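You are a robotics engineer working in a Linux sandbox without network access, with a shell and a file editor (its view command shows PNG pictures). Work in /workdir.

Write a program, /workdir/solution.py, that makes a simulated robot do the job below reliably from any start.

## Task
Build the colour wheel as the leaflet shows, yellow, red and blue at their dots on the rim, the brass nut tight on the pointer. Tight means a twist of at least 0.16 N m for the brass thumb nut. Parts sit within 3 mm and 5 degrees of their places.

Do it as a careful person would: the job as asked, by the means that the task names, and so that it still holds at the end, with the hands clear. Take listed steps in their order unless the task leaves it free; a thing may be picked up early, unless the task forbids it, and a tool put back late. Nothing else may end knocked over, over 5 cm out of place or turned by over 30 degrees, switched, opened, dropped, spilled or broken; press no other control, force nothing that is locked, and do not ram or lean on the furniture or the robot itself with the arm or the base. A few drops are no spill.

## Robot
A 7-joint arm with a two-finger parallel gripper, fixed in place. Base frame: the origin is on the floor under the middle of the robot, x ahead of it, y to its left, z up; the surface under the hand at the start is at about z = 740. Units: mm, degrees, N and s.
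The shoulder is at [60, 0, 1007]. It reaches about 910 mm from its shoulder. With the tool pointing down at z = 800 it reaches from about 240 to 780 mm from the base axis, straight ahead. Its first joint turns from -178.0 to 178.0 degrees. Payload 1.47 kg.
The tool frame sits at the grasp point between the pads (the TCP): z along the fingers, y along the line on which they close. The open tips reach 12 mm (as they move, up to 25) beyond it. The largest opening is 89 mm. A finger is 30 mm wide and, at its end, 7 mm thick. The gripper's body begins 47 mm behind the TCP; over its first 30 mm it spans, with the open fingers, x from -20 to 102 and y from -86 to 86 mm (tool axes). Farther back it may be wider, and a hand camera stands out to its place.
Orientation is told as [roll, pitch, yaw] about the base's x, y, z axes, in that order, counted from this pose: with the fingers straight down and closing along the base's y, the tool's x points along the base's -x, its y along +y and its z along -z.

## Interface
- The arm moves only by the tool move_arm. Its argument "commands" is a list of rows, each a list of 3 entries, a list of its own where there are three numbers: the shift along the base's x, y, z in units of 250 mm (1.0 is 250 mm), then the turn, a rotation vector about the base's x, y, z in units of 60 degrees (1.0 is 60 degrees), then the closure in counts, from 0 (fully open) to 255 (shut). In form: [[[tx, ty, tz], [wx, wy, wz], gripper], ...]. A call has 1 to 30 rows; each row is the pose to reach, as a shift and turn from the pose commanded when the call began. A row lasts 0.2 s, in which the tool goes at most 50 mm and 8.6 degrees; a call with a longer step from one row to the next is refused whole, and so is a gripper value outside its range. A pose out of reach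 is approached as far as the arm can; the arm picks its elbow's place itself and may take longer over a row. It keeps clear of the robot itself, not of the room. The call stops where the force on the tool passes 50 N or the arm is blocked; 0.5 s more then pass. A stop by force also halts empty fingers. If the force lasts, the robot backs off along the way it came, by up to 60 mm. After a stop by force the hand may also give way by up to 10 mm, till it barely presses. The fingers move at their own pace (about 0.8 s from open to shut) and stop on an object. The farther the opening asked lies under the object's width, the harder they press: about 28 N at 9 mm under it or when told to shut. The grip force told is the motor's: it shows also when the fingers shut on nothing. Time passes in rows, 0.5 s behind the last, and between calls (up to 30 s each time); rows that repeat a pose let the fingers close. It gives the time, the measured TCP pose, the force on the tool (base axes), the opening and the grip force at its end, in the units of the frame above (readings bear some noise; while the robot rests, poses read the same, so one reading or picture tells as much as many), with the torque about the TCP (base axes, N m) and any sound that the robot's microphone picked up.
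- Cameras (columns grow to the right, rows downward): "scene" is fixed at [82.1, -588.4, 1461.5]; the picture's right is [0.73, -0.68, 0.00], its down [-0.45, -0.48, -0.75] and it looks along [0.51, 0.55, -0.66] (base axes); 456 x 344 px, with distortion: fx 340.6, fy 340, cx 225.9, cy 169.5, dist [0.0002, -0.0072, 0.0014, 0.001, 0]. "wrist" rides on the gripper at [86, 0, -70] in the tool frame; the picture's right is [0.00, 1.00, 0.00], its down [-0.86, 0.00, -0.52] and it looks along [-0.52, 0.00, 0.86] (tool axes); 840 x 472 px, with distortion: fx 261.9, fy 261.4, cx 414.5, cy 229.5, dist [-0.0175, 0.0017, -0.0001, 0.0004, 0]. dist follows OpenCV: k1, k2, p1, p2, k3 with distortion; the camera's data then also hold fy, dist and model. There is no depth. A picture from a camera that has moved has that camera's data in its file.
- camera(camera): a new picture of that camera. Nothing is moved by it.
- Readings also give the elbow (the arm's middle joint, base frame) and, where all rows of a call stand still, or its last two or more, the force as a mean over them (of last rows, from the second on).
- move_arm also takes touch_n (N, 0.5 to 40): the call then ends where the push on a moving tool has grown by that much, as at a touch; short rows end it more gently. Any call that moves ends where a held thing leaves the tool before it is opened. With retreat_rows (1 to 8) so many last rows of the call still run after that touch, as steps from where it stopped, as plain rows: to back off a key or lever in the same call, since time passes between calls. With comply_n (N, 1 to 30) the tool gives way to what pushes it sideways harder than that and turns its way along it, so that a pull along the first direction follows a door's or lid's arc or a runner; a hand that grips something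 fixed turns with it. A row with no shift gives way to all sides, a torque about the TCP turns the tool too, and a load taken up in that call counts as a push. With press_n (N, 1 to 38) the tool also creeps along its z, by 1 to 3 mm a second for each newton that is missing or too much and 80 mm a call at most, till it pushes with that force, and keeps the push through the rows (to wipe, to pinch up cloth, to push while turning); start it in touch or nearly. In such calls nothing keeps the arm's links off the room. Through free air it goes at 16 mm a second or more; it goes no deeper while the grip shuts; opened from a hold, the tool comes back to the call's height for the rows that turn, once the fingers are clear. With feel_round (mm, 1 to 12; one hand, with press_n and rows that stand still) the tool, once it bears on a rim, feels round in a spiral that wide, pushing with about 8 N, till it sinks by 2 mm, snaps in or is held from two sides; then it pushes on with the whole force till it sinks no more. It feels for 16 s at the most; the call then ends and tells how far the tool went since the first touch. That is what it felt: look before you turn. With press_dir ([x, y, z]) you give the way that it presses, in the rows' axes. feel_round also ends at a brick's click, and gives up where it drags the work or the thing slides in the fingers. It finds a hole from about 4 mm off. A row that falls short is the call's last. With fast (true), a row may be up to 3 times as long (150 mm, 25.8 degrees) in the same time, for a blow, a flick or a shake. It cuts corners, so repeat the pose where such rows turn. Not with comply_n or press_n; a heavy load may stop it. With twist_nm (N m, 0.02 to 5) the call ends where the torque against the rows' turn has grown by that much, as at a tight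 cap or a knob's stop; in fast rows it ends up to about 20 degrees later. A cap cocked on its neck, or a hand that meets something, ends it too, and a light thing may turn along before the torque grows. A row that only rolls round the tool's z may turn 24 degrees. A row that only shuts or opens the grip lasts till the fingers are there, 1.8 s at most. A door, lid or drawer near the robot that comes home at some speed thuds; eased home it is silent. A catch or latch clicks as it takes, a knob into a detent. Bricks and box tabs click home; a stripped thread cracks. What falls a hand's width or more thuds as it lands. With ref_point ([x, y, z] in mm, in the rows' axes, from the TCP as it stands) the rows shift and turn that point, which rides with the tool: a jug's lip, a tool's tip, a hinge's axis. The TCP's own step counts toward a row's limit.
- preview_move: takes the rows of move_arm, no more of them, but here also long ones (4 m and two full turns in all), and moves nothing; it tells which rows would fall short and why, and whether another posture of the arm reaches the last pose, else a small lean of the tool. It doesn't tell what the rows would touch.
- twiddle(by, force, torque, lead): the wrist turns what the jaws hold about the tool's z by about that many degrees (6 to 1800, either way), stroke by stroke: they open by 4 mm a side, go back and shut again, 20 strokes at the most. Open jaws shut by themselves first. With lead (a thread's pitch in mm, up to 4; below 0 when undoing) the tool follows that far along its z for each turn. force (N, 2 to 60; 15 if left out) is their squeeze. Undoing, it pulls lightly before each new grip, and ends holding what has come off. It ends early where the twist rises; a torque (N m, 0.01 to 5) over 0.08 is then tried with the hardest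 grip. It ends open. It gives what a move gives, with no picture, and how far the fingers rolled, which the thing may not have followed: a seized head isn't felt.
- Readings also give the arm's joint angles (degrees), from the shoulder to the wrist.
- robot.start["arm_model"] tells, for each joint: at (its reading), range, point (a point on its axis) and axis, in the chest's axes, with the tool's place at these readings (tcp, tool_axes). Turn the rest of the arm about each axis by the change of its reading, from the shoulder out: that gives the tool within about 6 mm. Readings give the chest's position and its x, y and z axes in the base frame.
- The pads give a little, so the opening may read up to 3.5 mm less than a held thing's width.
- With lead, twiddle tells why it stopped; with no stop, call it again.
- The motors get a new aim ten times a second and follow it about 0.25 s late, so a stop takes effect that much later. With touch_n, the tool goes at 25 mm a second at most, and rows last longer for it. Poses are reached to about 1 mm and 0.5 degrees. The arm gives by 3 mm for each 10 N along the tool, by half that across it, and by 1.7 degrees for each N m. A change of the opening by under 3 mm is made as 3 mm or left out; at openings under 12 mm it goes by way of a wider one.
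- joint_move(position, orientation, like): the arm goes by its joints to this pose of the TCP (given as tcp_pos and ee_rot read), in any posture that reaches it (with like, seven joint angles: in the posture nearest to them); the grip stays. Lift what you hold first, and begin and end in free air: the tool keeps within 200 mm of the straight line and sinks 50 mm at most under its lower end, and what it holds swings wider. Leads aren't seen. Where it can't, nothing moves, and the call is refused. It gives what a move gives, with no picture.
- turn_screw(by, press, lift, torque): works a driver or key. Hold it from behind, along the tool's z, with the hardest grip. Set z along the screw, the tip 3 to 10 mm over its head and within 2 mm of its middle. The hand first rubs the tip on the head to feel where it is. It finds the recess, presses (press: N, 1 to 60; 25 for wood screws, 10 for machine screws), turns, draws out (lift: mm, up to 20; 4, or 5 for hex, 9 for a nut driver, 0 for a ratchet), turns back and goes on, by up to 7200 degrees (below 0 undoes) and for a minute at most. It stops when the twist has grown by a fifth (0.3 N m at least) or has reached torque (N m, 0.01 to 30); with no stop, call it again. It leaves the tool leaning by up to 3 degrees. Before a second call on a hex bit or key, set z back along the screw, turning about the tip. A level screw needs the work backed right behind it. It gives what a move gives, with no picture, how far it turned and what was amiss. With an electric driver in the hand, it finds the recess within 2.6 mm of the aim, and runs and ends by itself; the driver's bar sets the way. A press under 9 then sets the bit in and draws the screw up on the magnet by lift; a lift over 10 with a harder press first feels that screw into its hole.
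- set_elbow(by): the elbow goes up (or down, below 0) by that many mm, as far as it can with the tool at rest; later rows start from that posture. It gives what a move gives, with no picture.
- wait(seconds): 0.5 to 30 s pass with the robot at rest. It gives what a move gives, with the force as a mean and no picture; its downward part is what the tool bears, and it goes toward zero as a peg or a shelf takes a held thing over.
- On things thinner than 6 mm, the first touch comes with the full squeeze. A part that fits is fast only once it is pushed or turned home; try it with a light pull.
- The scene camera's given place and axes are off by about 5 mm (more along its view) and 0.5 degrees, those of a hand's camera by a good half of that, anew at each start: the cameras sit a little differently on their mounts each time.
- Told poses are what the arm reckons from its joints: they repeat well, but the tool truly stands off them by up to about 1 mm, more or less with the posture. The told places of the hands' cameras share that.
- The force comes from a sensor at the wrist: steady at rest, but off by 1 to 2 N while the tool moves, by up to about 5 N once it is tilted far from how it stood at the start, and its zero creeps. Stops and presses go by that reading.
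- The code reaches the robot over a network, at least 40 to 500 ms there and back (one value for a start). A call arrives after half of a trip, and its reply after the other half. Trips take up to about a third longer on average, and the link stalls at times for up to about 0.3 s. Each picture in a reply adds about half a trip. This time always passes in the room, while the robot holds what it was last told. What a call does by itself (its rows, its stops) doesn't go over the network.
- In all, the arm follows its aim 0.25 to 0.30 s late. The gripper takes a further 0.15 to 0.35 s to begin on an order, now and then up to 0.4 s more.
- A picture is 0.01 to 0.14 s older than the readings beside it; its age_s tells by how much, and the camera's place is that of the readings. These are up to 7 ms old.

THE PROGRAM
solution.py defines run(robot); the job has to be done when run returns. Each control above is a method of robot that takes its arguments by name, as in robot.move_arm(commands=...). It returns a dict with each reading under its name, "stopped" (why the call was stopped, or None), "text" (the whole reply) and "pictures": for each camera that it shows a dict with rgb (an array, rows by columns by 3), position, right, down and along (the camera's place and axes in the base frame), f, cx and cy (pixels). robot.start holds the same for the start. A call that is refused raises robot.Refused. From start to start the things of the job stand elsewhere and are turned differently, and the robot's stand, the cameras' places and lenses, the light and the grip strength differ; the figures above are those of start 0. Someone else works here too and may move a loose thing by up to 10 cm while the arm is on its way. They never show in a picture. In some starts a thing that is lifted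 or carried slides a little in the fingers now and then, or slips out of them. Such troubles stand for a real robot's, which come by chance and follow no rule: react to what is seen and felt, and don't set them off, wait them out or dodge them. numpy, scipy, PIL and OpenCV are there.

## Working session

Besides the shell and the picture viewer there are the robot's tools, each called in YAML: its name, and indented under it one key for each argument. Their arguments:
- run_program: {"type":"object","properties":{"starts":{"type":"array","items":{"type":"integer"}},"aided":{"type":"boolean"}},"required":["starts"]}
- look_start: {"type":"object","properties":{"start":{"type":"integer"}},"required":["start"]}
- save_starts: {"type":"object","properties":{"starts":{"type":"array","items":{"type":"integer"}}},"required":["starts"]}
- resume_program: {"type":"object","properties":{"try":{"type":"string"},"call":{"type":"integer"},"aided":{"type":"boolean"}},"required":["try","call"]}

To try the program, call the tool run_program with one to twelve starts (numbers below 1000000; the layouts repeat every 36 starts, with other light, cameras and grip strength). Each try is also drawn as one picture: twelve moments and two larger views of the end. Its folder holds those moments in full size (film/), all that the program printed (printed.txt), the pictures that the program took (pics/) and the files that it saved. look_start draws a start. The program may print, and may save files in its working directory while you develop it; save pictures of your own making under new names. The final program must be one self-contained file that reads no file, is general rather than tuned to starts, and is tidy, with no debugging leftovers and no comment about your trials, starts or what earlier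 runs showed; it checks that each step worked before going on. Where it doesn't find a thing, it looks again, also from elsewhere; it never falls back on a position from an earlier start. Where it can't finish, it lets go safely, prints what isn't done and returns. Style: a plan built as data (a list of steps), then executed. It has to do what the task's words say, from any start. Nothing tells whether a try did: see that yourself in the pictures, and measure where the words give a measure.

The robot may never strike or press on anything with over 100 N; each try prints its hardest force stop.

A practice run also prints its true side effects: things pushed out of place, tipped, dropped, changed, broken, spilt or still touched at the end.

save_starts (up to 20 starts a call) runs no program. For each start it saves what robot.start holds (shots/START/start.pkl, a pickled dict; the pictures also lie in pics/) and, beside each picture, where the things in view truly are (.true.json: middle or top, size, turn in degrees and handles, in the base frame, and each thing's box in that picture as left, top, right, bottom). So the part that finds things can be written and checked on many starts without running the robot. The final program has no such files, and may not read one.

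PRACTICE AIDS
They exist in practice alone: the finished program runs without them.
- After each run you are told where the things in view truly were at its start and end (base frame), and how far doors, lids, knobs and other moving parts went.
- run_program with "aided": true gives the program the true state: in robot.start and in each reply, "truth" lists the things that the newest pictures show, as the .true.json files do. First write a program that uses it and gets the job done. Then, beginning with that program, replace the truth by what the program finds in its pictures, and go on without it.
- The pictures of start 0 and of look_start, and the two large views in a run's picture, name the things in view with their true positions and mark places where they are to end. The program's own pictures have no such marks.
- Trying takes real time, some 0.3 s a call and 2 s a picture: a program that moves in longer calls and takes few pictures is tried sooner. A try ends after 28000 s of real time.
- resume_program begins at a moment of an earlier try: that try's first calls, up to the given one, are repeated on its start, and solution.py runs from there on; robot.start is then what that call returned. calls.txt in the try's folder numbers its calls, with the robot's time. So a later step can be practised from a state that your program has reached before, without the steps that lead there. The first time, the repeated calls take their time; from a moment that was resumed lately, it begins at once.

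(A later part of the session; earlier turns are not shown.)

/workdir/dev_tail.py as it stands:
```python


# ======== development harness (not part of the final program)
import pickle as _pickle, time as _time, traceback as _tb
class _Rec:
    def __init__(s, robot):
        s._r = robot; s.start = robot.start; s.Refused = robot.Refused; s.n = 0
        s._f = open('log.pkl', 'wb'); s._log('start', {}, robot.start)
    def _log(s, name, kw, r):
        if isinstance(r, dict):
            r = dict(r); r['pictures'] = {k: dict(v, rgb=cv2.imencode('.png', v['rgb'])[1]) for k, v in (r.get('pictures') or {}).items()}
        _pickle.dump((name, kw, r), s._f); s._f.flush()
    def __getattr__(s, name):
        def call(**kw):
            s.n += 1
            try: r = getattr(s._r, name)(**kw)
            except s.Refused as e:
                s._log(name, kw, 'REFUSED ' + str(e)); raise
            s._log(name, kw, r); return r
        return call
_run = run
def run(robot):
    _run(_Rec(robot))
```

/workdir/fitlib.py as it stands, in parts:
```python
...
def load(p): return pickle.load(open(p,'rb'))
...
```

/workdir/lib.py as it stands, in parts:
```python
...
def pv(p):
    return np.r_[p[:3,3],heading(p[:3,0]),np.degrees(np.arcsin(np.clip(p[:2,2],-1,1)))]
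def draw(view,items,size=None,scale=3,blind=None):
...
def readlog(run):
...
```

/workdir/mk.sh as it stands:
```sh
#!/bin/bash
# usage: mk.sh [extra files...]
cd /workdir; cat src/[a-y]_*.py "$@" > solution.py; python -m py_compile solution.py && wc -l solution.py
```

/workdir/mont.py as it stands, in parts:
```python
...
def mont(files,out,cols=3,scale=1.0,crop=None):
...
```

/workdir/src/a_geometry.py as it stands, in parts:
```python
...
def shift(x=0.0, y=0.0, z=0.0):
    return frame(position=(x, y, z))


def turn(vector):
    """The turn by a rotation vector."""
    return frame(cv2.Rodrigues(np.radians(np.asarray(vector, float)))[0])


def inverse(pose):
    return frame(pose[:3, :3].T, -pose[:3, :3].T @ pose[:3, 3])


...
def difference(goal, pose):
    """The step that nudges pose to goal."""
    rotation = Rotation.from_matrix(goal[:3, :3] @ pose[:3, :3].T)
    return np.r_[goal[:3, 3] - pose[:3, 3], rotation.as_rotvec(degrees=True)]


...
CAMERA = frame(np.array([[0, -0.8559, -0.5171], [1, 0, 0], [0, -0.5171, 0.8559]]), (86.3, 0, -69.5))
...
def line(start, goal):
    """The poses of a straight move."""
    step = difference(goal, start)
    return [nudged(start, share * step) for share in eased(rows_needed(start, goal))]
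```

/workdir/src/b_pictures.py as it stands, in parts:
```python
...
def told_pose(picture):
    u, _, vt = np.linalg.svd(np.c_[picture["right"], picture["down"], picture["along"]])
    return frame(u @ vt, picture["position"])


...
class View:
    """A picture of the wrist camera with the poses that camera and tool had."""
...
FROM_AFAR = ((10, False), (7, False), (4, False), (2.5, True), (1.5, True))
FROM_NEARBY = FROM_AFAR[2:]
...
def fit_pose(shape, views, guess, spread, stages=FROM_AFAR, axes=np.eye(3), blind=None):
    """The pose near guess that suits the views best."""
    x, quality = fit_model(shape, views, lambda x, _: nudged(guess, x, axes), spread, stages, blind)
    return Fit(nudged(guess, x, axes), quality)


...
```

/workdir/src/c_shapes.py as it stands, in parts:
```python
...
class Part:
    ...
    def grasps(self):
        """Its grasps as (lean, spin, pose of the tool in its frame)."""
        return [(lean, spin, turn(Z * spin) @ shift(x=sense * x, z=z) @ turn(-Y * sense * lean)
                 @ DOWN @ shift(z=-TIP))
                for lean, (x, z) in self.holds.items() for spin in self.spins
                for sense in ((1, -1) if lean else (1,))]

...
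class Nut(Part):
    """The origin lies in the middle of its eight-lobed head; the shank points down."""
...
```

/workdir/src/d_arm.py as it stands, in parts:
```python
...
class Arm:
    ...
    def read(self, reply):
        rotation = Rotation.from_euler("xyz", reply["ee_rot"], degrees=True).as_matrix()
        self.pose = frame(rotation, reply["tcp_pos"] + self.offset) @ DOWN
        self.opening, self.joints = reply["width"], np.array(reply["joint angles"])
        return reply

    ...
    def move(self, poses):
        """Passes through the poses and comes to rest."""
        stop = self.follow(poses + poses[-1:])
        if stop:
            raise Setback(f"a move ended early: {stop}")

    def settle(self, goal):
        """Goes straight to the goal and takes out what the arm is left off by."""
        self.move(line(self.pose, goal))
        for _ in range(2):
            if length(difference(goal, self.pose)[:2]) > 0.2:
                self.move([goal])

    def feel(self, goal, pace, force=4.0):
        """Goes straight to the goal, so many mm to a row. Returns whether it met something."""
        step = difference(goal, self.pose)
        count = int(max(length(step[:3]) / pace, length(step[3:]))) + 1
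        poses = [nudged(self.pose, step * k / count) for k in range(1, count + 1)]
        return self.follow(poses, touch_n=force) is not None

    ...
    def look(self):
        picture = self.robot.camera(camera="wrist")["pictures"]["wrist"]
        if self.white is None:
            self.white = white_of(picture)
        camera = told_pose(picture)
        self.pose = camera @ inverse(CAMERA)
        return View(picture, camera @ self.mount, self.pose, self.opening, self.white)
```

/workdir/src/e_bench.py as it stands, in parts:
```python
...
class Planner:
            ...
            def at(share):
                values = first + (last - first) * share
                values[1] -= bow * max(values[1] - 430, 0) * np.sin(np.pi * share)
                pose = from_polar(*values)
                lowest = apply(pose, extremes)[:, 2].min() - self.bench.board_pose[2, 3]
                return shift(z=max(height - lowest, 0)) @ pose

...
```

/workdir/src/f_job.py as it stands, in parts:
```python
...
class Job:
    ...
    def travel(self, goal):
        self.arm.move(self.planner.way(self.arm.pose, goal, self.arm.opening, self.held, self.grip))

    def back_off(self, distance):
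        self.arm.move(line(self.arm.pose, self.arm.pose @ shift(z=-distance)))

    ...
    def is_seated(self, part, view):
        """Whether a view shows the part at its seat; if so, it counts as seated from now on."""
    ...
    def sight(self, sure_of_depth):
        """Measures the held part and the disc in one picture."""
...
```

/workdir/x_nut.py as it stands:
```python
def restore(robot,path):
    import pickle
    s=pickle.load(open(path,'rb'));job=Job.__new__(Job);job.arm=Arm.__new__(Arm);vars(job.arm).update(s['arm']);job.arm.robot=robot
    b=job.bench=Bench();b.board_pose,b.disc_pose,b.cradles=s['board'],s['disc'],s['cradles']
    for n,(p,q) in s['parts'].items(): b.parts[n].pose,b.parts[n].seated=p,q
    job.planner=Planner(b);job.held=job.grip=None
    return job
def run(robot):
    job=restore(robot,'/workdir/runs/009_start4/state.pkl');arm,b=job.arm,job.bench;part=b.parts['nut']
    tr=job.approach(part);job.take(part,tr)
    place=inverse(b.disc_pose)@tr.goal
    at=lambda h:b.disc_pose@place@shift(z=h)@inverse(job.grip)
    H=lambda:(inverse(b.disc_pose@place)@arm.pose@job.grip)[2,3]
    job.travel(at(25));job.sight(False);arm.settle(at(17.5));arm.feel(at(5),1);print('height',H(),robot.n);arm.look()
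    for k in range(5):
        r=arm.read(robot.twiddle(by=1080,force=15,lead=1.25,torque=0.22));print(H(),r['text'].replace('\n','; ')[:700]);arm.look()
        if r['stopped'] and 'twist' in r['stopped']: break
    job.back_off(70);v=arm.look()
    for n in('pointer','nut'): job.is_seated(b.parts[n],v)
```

resume_program:
  try: "009_start4"
  call: 293
  aided: true

```text
start 4: the program ran to its end; ended at 600 s after 25 calls; force stops 0; side effects: none; picture: runs/010_start4/film.png
truly, at the start (base frame, mm): large yellow segment middle [691.0, 418.0, 762.0], turned -75.0 degrees; pale yellow segment middle [300.0, -212.0, 753.0], turned -77.0 degrees; large orange segment middle [404.0, -319.0, 759.0], turned -60.0 degrees; pale orange segment middle [576.0, 317.0, 762.0], turned 86.0 degrees; large red segment middle [558.0, 455.0, 762.0], turned 0.0 degrees; pale red segment middle [631.0, -155.0, 762.0], turned 0.0 degrees; large purple segment middle [734.0, -254.0, 762.0], turned -133.0 degrees; pale purple segment middle [345.0, 433.0, 753.0], turned -109.0 degrees; large blue segment middle [554.0, -305.0, 762.0], turned -56.0 degrees; pale blue segment middle [388.0, 164.0, 753.0], turned 2.0 degrees; large green segment middle [463.0, 359.0, 762.0], turned 2.0 degrees; pale green segment middle [344.0, 10.0, 753.0], turned -121.0 degrees; pointer sleeve middle [453.0, 517.0, 763.0], turned -40.0 degrees; wheel pointer middle [607.0, -83.0, 761.0], turned 0.0 degrees; brass thumb nut middle [549.0, -132.0, 759.0], turned 176.0 degrees; colour wheel disc middle [575.0, 90.0, 786.0], turned -90.0 degrees
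truly, at the end (base frame, mm): large yellow segment middle [669.0, 89.0, 778.0], turned 0.0 degrees; pale yellow segment middle [622.0, 90.0, 778.0], turned 0.0 degrees; large orange segment middle [622.0, 9.0, 778.0], turned -60.0 degrees; pale orange segment middle [599.0, 49.0, 778.0], turned -60.0 degrees; large red segment middle [528.0, 10.0, 778.0], turned -120.0 degrees; pale red segment middle [551.0, 48.0, 778.0], turned -119.0 degrees; large purple segment middle [481.0, 89.0, 778.0], turned -180.0 degrees; pale purple segment middle [527.0, 90.0, 778.0], turned 180.0 degrees; large blue segment middle [528.0, 171.0, 778.0], turned 120.0 degrees; pale blue segment middle [551.0, 131.0, 778.0], turned 120.0 degrees; large green segment middle [622.0, 170.0, 778.0], turned 60.0 degrees; pale green segment middle [600.0, 131.0, 778.0], turned 60.0 degrees; pointer sleeve middle [575.0, 90.0, 786.0], turned -67.0 degrees; wheel pointer middle [575.0, 90.0, 805.0], turned 90.0 degrees; brass thumb nut middle [629.0, 117.0, 785.0], turned -173.0 degrees; colour wheel disc middle [575.0, 90.0, 786.0], turned -90.0 degrees
height 12.422498175869592 12
8.901016615238952 t: 587.9; tcp_pos: [576.2, 90.3, 855.3]; ee_rot: [-3.2, 2.3, 173.5]; force: [0.5, 0.1, 0.1]; mean force: [0.3, 0.19, 0.06]; torque: [-0.01, 0.09, 0.01]; width: 0.0; finger_force: 22.0; joint angles: [30.7, 17.3, -22.7, 116.7, 12.9, 44.9, 6.5]; elbow: [185.0, 51.0, 1272.1]; chest position: [0.0, 0.1, 1006.8]; chest axes: [[1.0, 0.0, 0.0], [0.0, 1.0, 0.0], [0.0, 0.0, 1.0]]; fingers rolled: 230.0; strokes: 2; stopped: the grip shut on nothing
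8.901016615238952 t: 590.3; tcp_pos: [576.2, 90.3, 855.3]; ee_rot: [-3.2, 2.3, 173.5]; force: [0.3, 0.2, 0.0]; mean force: [0.32, 0.16, 0.07]; torque: [-0.03, 0.06, 0.0]; width: 0.0; finger_force: 22.1; joint angles: [30.7, 17.3, -22.7, 116.7, 12.9, 44.9, 6.5]; elbow: [185.0, 51.0, 1272.1]; chest position: [0.0, 0.1, 1006.8]; chest axes: [[1.0, 0.0, 0.0], [0.0, 1.0, 0.0], [0.0, 0.0, 1.0]]; fingers rolled: 0.0; strokes: 0; stopped: the jaws are shut, and hold nothing
8.901016615238952 t: 592.7; tcp_pos: [576.2, 90.3, 855.3]; ee_rot: [-3.2, 2.3, 173.5]; force: [0.4, 0.3, 0.1]; mean force: [0.36, 0.19, 0.05]; torque: [-0.04, 0.08, 0.0]; width: 0.0; finger_force: 21.8; joint angles: [30.7, 17.3, -22.7, 116.7, 12.9, 44.9, 6.5]; elbow: [185.0, 51.0, 1272.1]; chest position: [0.0, 0.1, 1006.8]; chest axes: [[1.0, 0.0, 0.0], [0.0, 1.0, 0.0], [0.0, 0.0, 1.0]]; fingers rolled: 0.0; strokes: 0; stopped: the jaws are shut, and hold nothing
8.901016615238952 t: 595.2; tcp_pos: [576.2, 90.3, 855.3]; ee_rot: [-3.2, 2.3, 173.5]; force: [0.3, 0.2, 0.0]; mean force: [0.39, 0.2, 0.04]; torque: [-0.02, 0.07, 0.0]; width: 0.0; finger_force: 21.9; joint angles: [30.7, 17.3, -22.7, 116.7, 12.9, 44.9, 6.5]; elbow: [185.0, 51.0, 1272.1]; chest position: [0.0, 0.1, 1006.8]; chest axes: [[1.0, 0.0, 0.0], [0.0, 1.0, 0.0], [0.0, 0.0, 1.0]]; fingers rolled: 0.0; strokes: 0; stopped: the jaws are shut, and hold nothing
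8.901016615238952 t: 597.6; tcp_pos: [576.2, 90.3, 855.3]; ee_rot: [-3.2, 2.3, 173.5]; force: [0.3, 0.3, 0.0]; mean force: [0.4, 0.19, 0.0]; torque: [-0.03, 0.07, 0.0]; width: 0.0; finger_force: 22.0; joint angles: [30.7, 17.3, -22.7, 116.7, 12.9, 44.9, 6.5]; elbow: [185.0, 51.0, 1272.1]; chest position: [0.0, 0.1, 1006.8]; chest axes: [[1.0, 0.0, 0.0], [0.0, 1.0, 0.0], [0.0, 0.0, 1.0]]; fingers rolled: 0.0; strokes: 0; stopped: the jaws are shut, and hold nothing
```

```bash
cd /workdir && cut -c1-170 runs/010_start4/trace.txt; cat runs/010_start4/calls.txt | tail -26; cat mont.py; ls runs/010_start4/pics runs/010_start4/film; python - <<'E'
from lib import *
log=readlog('010_start4')
ims=[]
for n,kw,r in log[1:]:
    if n=='camera':
        im=r['pictures']['wrist']['rgb'][120:400,280:560,::-1];ims.append(cv2.resize(im,None,fx=2,fy=2,interpolation=cv2.INTER_CUBIC))
        print([ (t['centre'],t['yaw'],t['tilt']) for t in r['truth'] if 'nut' in t['name']])
    elif n=='move_arm': print(r['tcp_pos'],r['ee_rot'],r['width'],r['force'],r['stopped'])
cv2.imwrite('v/a.png',np.vstack([np.hstack(ims[1:3]),np.hstack(ims[3:5])]))
E
```

```text
  plan nut True lean 0 spin 0 [-15. 506. 784.   1.  -1.  77.] [ 10. 522. 843.  -0.  -0.  80.]
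   fit nut 1 [ 548.64 -132.94  761.61 -117.75    0.49] 0.76
  plan nut True lean 0 spin 0 [-15. 506. 783.   0.  -0.  32.] [ 10. 522. 843.  -0.  -0.  35.]
   fit nut 2 [ 548.66 -132.81  762.56 -162.12    0.66] 0.85
  feel False off [ 0.15 -0.65  0.35] F [0.4, 0.3, -0.1] call 7
  took 24.0 [ 15.1  26.5 -30.9 119.4  19.8  39.1 -46.3] t 557.4
   grip [-0.45 -0.03  0.01  0.01  1.07 -1.03] 0.74
   grip [-2.53 -0.07  2.34  0.   -3.97 -1.33] 0.8
   disc True [574.41  89.31 772.18   0.04   0.07]
  settle [ 0.08 -0.04 -0.18 -0.15  0.03 -0.22]
  feel True off [0.58 0.17 7.42] F [0.3, 0.1, 0.3] call 12
   disc True [574.21  89.37 772.39  -0.12   0.06]
  seated? pointer [ 0.   -0.   -0.94  0.04  0.06  0.08] 0.84 rise 1.0
   disc True [574.22  89.38 772.47   0.08   0.07]
  seated? nut [0. 0. 0. 0. 0. 0.] 0.0 rise 0.0
293 541.8 s camera
294 543.4 s move_arm
295 547.2 s move_arm
296 547.3 s camera
297 551.5 s move_arm
298 551.6 s camera
299 553.4 s move_arm
300 555.7 s move_arm
301 557.4 s move_arm
302 561.8 s move_arm
303 561.9 s camera
304 563.4 s move_arm
305 565.8 s move_arm
306 565.9 s camera
307 587.9 s twiddle
308 588.0 s camera
309 590.3 s twiddle
310 590.5 s camera
311 592.7 s twiddle
312 592.9 s camera
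313 595.2 s twiddle
314 595.3 s camera
315 597.6 s twiddle
316 597.7 s camera
317 599.5 s move_arm
318 599.6 s camera
import sys,cv2,numpy as np
def mont(files,out,cols=3,scale=1.0,crop=None):
    ims=[cv2.imread(f) if isinstance(f,str) else f for f in files]
    if crop: ims=[i[crop[1]:crop[3],crop[0]:crop[2]] for i in ims]
    ims=[cv2.resize(i,None,fx=scale,fy=scale,interpolation=cv2.INTER_CUBIC if scale>1 else cv2.INTER_AREA) for i in ims]
    h=max(i.shape[0] for i in ims);w=max(i.shape[1] for i in ims)
    ims=[cv2.copyMakeBorder(i,0,h-i.shape[0],0,w-i.shape[1],0) for i in ims]
    while len(ims)%cols: ims.append(ims[0]*0)
    cv2.imwrite(out,np.vstack([np.hstack(ims[r:r+cols]) for r in range(0,len(ims),cols)]))
runs/010_start4/film:
00_0s.png
01_24s.png
02_60s.png
03_84s.png
04_113s.png
05_144s.png
06_193s.png
07_246s.png
08_305s.png
09_382s.png
10_505s.png
11_600s.png

runs/010_start4/pics:
338_wrist.json
338_wrist.png
341_wrist.json
341_wrist.png
343_wrist.json
343_wrist.png
349_wrist.json
349_wrist.png
352_wrist.json
352_wrist.png
354_wrist.json
354_wrist.png
356_wrist.json
356_wrist.png
359_wrist.json
359_wrist.png
361_wrist.json
361_wrist.png
363_wrist.json
363_wrist.png
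365_wrist.json
365_wrist.png
[575.4, 90.7, 898.6] [0.1, -0.8, -90.2] 44.4 [0.4, 0.2, -0.5] None
[546.4, -134.5, 894.2] [0.6, 1.4, -118.4] 44.4 [0.3, 0.1, 0.0] None
[([549.0, -132.0, 759.0], 176.0, 0)]
[548.3, -132.5, 815.6] [0.0, 0.6, -162.7] 44.4 [0.3, 0.3, 0.1] None
[([549.0, -132.0, 759.0], 176.0, 0)]
[549.5, -130.7, 805.6] [0.4, -0.3, -162.2] 44.4 [0.4, 0.2, 0.0] None
[549.5, -132.7, 784.4] [0.4, -0.3, -162.2] 44.4 [0.4, 0.3, -0.1] None
[549.1, -132.2, 783.5] [0.8, -0.5, -162.3] 24.0 [0.3, 0.2, -0.2] None
[575.0, 89.7, 869.5] [-0.1, 0.0, -134.7] 24.0 [0.6, 0.2, -0.6] None
[([575.0, 89.0, 845.0], -157.0, 1)]
[575.7, 90.4, 863.8] [0.1, 3.8, -136.5] 24.0 [0.4, 0.2, -0.5] None
[576.2, 90.6, 858.9] [-0.3, 4.1, -136.5] 24.0 [0.3, 0.1, 0.3] stopped in row 9: the force on the tool changed by as much as was asked; the commanded pose now lies on the row's line, as far along as the tool got
[([577.0, 91.0, 835.0], -159.0, 5)]
[([629.0, 117.0, 785.0], -173.0, 180)]
[([629.0, 117.0, 785.0], -173.0, 180)]
[([629.0, 117.0, 785.0], -173.0, 180)]
[([629.0, 117.0, 785.0], -173.0, 180)]
[([629.0, 117.0, 785.0], -173.0, 180)]
[572.8, 87.1, 925.4] [-3.2, 2.3, 173.5] 0.0 [0.4, 0.1, -0.2] None
[([629.0, 117.0, 785.0], -173.0, 180)]
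```

View /workdir/v/a.png

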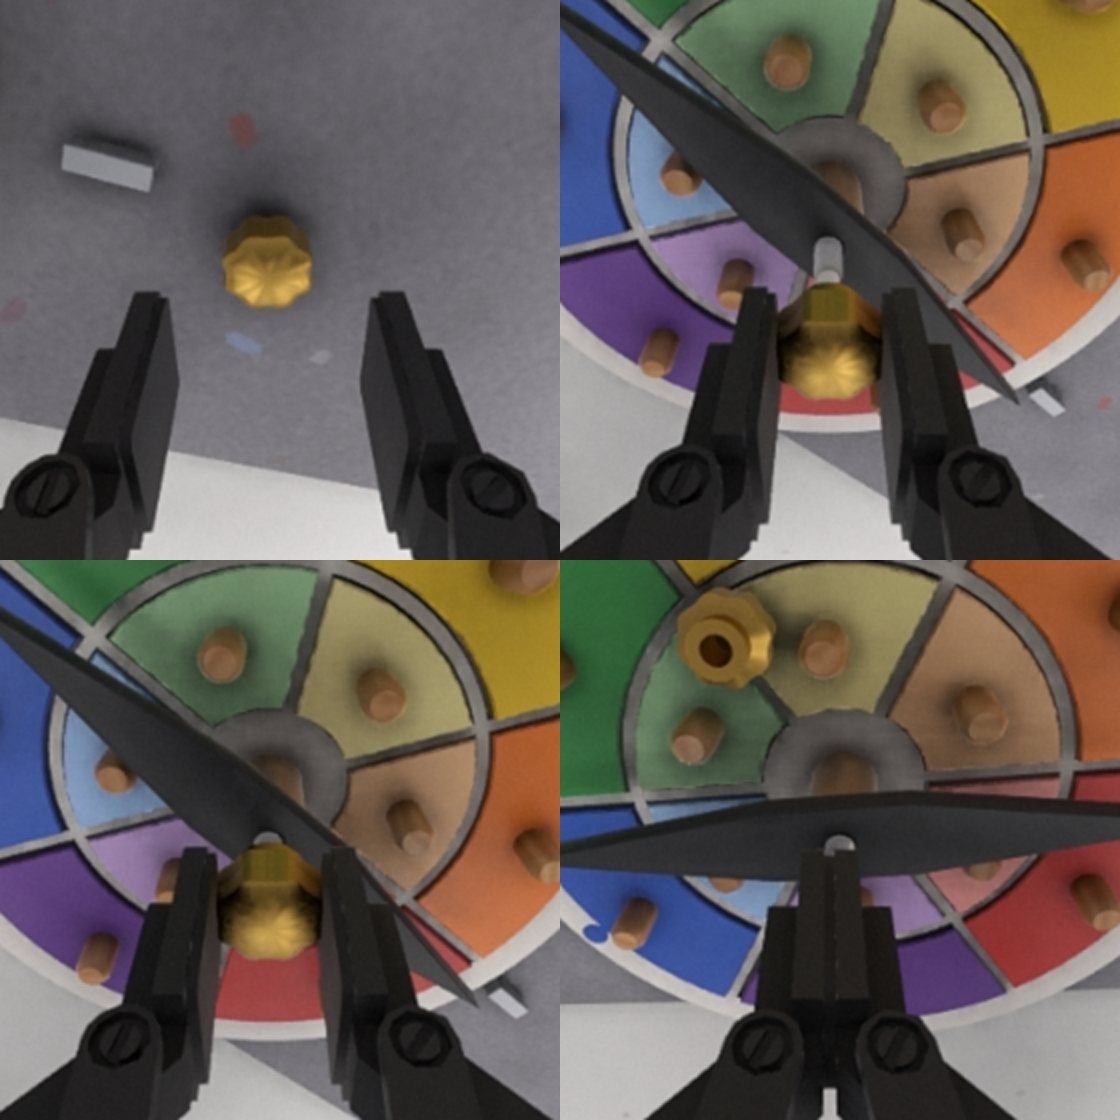

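```bash
cd /workdir && python - <<'E'
s=open('x_nut.py').read()
s=s[:s.index("    job.travel(at(25))")]+'''    def tn():
        r=robot.camera(camera='wrist');return [(t['centre'],t['yaw'],t['tilt']) for t in r['truth'] if 'nut' in t['name'] or t['name']=='wheel pointer']
    job.travel(at(25));job.sight(True)
    for off in (5,1.5,0):
        arm.settle(shift(x=off)@at(17.5));arm.feel(shift(x=off)@at(5),1,3);print('off',off,'height',H(),robot.n,tn())
        if off: arm.move(line(arm.pose,shift(z=4)@arm.pose))
    for k in range(5):
        r=arm.read(robot.twiddle(by=(360,1800)[k>0],force=15,lead=1.25,torque=0.22));print(H(),r['t'],r['force'],r['torque'],r['width'],r['ee_rot'],r['text'][r['text'].index('fingers rolled'):].replace('\\n','; '),tn())
        if r['stopped']: break
    job.back_off(70);v=arm.look()
    for n in('pointer','nut'): job.is_seated(b.parts[n],v)
'''
open('x_nut.py','w').write(s)
E
./mk.sh x_nut.py dev_trace.py dev_tail.py
```

```text
1341 solution.py
```

resume_program:
  try: "009_start4"
  call: 293
  aided: true

```text
start 4: the program crashed; ended at 560 s after 10 calls; force stops 0; side effects: wheel knob is still touched; picture: runs/011_start4/film.png
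truly, at the start (base frame, mm): large yellow segment middle [691.0, 418.0, 762.0], turned -75.0 degrees; pale yellow segment middle [300.0, -212.0, 753.0], turned -77.0 degrees; large orange segment middle [404.0, -319.0, 759.0], turned -60.0 degrees; pale orange segment middle [576.0, 317.0, 762.0], turned 86.0 degrees; large red segment middle [558.0, 455.0, 762.0], turned 0.0 degrees; pale red segment middle [631.0, -155.0, 762.0], turned 0.0 degrees; large purple segment middle [734.0, -254.0, 762.0], turned -133.0 degrees; pale purple segment middle [345.0, 433.0, 753.0], turned -109.0 degrees; large blue segment middle [554.0, -305.0, 762.0], turned -56.0 degrees; pale blue segment middle [388.0, 164.0, 753.0], turned 2.0 degrees; large green segment middle [463.0, 359.0, 762.0], turned 2.0 degrees; pale green segment middle [344.0, 10.0, 753.0], turned -121.0 degrees; pointer sleeve middle [453.0, 517.0, 763.0], turned -40.0 degrees; wheel pointer middle [607.0, -83.0, 761.0], turned 0.0 degrees; brass thumb nut middle [549.0, -132.0, 759.0], turned 176.0 degrees; colour wheel disc middle [575.0, 90.0, 786.0], turned -90.0 degrees
truly, at the end (base frame, mm): large yellow segment middle [669.0, 89.0, 778.0], turned 0.0 degrees; pale yellow segment middle [622.0, 90.0, 778.0], turned 0.0 degrees; large orange segment middle [622.0, 9.0, 778.0], turned -60.0 degrees; pale orange segment middle [599.0, 49.0, 778.0], turned -60.0 degrees; large red segment middle [528.0, 10.0, 778.0], turned -120.0 degrees; pale red segment middle [551.0, 48.0, 778.0], turned -119.0 degrees; large purple segment middle [481.0, 89.0, 778.0], turned -180.0 degrees; pale purple segment middle [527.0, 90.0, 778.0], turned 180.0 degrees; large blue segment middle [528.0, 171.0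, 778.0], turned 120.0 degrees; pale blue segment middle [551.0, 131.0, 778.0], turned 120.0 degrees; large green segment middle [622.0, 170.0, 778.0], turned 60.0 degrees; pale green segment middle [600.0, 131.0, 778.0], turned 60.0 degrees; wheel pointer middle [575.0, 90.0, 805.0], turned 90.0 degrees; brass thumb nut middle [574.0, 89.0, 844.0], turned -158.0 degrees; colour wheel disc middle [575.0, 90.0, 786.0], turned -90.0 degrees; colour wheel work board middle [597.0, 90.0, 748.0], turned -90.0 degrees
Traceback (most recent call last):
  File "solution.py", line 1341, in run
    _run(_Rec(robot))
    ~~~~^^^^^^^^^^^^^
  File "solution.py", line 1285, in run
    job.travel(at(25));job.sight(True)
                       ~~~~~~~~~^^^^^^
  File "solution.py", line 1215, in sight
    raise Setback(f"the {self.held.name} has shifted in the fingers")
<run_path>.Setback: the nut has shifted in the fingers
```

```bash
cd /workdir && cut -c1-170 runs/011_start4/trace.txt; cat > t10.py <<'E'
from lib import *
import pickle as pk
s=pk.load(open('runs/009_start4/state.pkl','rb'));mount=s['arm']['mount'];nut=Nut();ims=[]
for run_ in('010_start4','011_start4'):
    op=44;vs=[]
    for n,kw,r in readlog(run_)[1:]:
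        if 'width' in r: op=r['width']
        if n=='camera':
            c=r['pictures']['wrist'];t=told_pose(c);vs.append(View(c,t@mount,t@inverse(CAMERA),op,s['arm']['white']))
    v=vs[2];g=inverse(nut.grasps[0][2])
    # heading of lobes from the table fit
    f=fit_pose(nut,vs[:2],shift(548.6,-132.8,762.3)@turn(Z*-162),(8,8,8,5,5,15));print(pv(f.pose),f.quality)
    ims.append(draw(vs[1],[(nut,f.pose)],90,6))
    for sp,st in(((1.5,.3,.1,.3,1.5,4),FROM_NEARBY),((5,.3,5,.3,10,15),FROM_AFAR),((.3,.3,5,.3,1,10),FROM_AFAR)):
        f=fit_pose(nut,[v],v.tool@g,sp,st,v.tool[:3,:3]);print(difference(inverse(v.tool)@f.pose,g),f.quality);ims.append(draw(v,[(nut,f.pose)],90,6))
mont(ims,'v/a.png',4,0.7)
E
python t10.py
```

```text
  plan nut True lean 0 spin 0 [-15. 506. 784.   1.  -1.  77.] [ 10. 522. 843.  -0.  -0.  80.]
   fit nut 1 [ 548.33 -132.96  761.66 -118.23    0.68] 0.78
  plan nut True lean 0 spin 0 [-15. 506. 783.   1.   0.  77.] [ 10. 522. 843.  -0.  -0.  80.]
   fit nut 2 [ 548.6  -132.57  762.92 -117.68    0.52] 0.87
  feel False off [ 0.73 -0.05 -0.61] F [0.4, 0.3, 0.0] call 7
  took 24.0 [ 10.3  25.6 -26.1 119.1  17.   39.3 -89.5] t 555.3
   grip [ 0.84  0.    0.01 -0.01  0.7   0.59] 0.43
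SETBACK the nut has shifted in the fingers
[ 548.65 -132.81  762.55 -161.91    0.2     0.56] 0.8472261363677411
[ 0.02 -0.02  0.01  0.01  1.11 -1.21] 0.6586065319555061
[-1.01 -0.1   0.88 -0.    2.71 -1.26] 0.8129113672101594
[-0.13  0.01  0.26  0.    0.26 -2.01] 0.716272080988242
[ 548.58 -132.57  762.9  -162.98    0.8     0.17] 0.8667020520258996
[ 0.02 -0.06  0.   -0.01  0.28  0.1 ] 0.4420495290676682
[ 1.1  -0.12 -1.38 -0.    9.17  4.2 ] 0.5747496998170728
[-0.04 -0.21  0.2  -0.01  0.09  4.77] 0.47744257099656506
```

View /workdir/v/a.png

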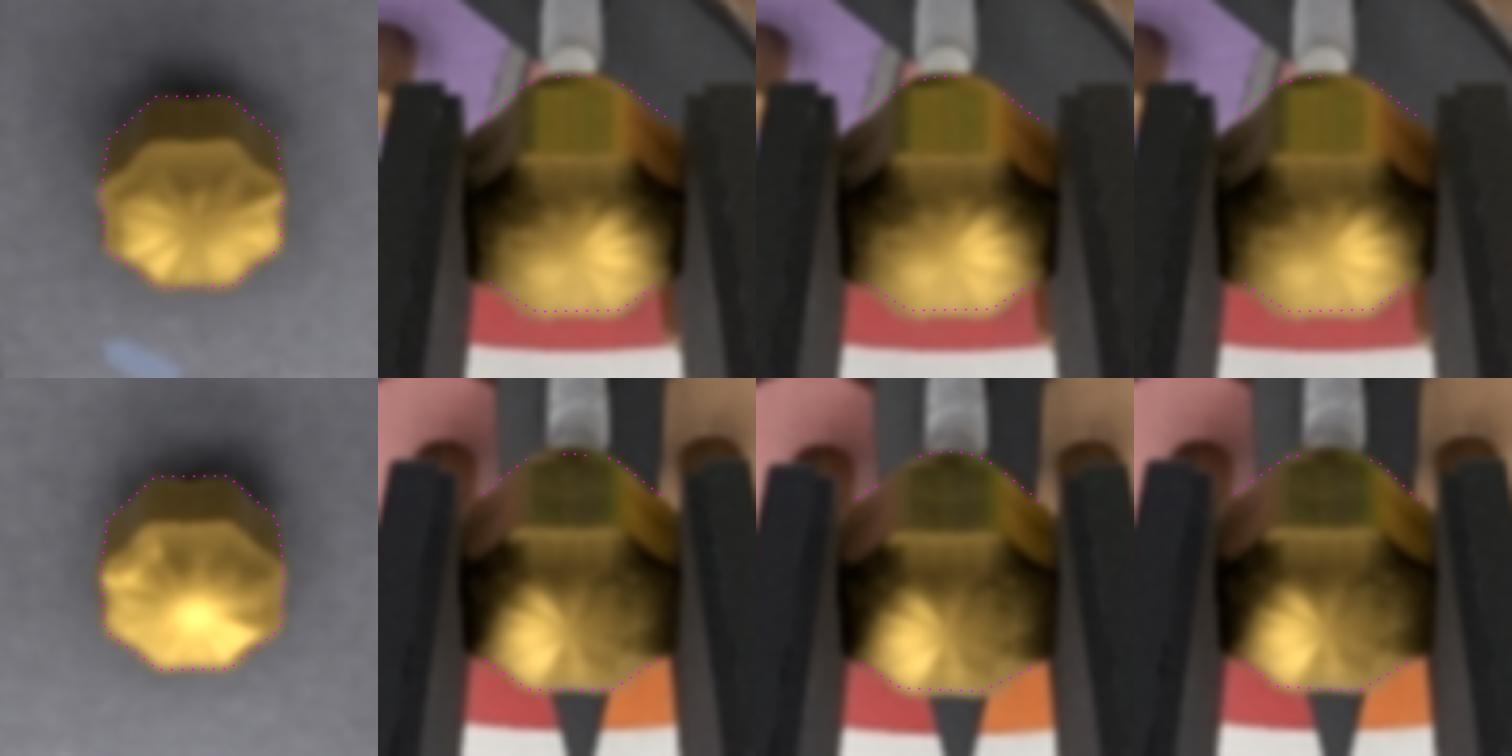

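```bash
cd /workdir && sed -i 's/job.travel(at(25));job.sight(True)/job.travel(at(25));v=arm.look();b.track_disc(v,[(part,v.tool@job.grip)])/' x_nut.py && ./mk.sh x_nut.py dev_trace.py dev_tail.py
```

```text
1341 solution.py
```

resume_program:
  try: "009_start4"
  call: 293
  aided: true

```text
start 4: the program ran to its end; ended at 737 s after 35 calls; force stops 0; side effects: none; picture: runs/012_start4/film.png
truly, at the start (base frame, mm): large yellow segment middle [691.0, 418.0, 762.0], turned -75.0 degrees; pale yellow segment middle [300.0, -212.0, 753.0], turned -77.0 degrees; large orange segment middle [404.0, -319.0, 759.0], turned -60.0 degrees; pale orange segment middle [576.0, 317.0, 762.0], turned 86.0 degrees; large red segment middle [558.0, 455.0, 762.0], turned 0.0 degrees; pale red segment middle [631.0, -155.0, 762.0], turned 0.0 degrees; large purple segment middle [734.0, -254.0, 762.0], turned -133.0 degrees; pale purple segment middle [345.0, 433.0, 753.0], turned -109.0 degrees; large blue segment middle [554.0, -305.0, 762.0], turned -56.0 degrees; pale blue segment middle [388.0, 164.0, 753.0], turned 2.0 degrees; large green segment middle [463.0, 359.0, 762.0], turned 2.0 degrees; pale green segment middle [344.0, 10.0, 753.0], turned -121.0 degrees; pointer sleeve middle [453.0, 517.0, 763.0], turned -40.0 degrees; wheel pointer middle [607.0, -83.0, 761.0], turned 0.0 degrees; brass thumb nut middle [549.0, -132.0, 759.0], turned 176.0 degrees; colour wheel disc middle [575.0, 90.0, 786.0], turned -90.0 degrees
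truly, at the end (base frame, mm): large yellow segment middle [669.0, 89.0, 778.0], turned 0.0 degrees; pale yellow segment middle [622.0, 89.0, 778.0], turned 0.0 degrees; large orange segment middle [622.0, 9.0, 778.0], turned -60.0 degrees; pale orange segment middle [599.0, 48.0, 778.0], turned -60.0 degrees; large red segment middle [528.0, 9.0, 778.0], turned -120.0 degrees; pale red segment middle [551.0, 47.0, 778.0], turned -119.0 degrees; large purple segment middle [481.0, 88.0, 778.0], turned -180.0 degrees; pale purple segment middle [527.0, 89.0, 778.0], turned 180.0 degrees; large blue segment middle [528.0, 170.0, 778.0], turned 120.0 degrees; pale blue segment middle [551.0, 130.0, 778.0], turned 120.0 degrees; large green segment middle [622.0, 169.0, 778.0], turned 60.0 degrees; pale green segment middle [600.0, 130.0, 778.0], turned 60.0 degrees; pointer sleeve middle [575.0, 89.0, 786.0], turned -67.0 degrees; wheel pointer middle [575.0, 89.0, 805.0], turned 90.0 degrees; brass thumb nut middle [575.0, 89.0, 819.0], turned 180.0 degrees; colour wheel disc middle [575.0, 89.0, 786.0], turned -90.0 degrees
off 5 height 16.00378587415986 14 [([575.0, 90.0, 805.0], 90.0, 0), ([580.0, 89.0, 834.0], -157.0, 1)]
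off 1.5 height 16.10181511837436 20 [([575.0, 90.0, 805.0], 90.0, 0), ([577.0, 89.0, 835.0], -157.0, 1)]
off 0 height 8.30575889776091 26 [([576.0, 90.0, 805.0], 90.0, 0), ([575.0, 90.0, 827.0], -157.0, 0)]
7.303401009614731 601.8 [0.6, 0.1, 0.0] [-0.01, 0.11, -0.01] 37.6 [0.0, 0.2, 45.2] fingers rolled: 360.0; strokes: 3 [([576.0, 90.0, 805.0], 90.0, 0), ([575.0, 90.0, 826.0], -157.0, 0)]
4.404985110579371 664.0 [0.6, -0.1, 0.0] [0.02, 0.1, 0.0] 37.6 [0.8, 0.2, -5.2] fingers rolled: 950.0; strokes: 6 [([575.0, 89.0, 805.0], 90.0, 0), ([575.0, 90.0, 822.0], -28.0, 0)]
0.010051206308741456 734.5 [0.4, 0.1, 0.0] [-0.01, 0.07, -0.01] 37.6 [0.0, -0.6, 66.7] fingers rolled: 863.0; strokes: 7; stopped: the twist at the wrist rose to the torque asked for [([575.0, 89.0, 805.0], 90.0, 0), ([575.0, 89.0, 819.0], 180.0, 0)]
```

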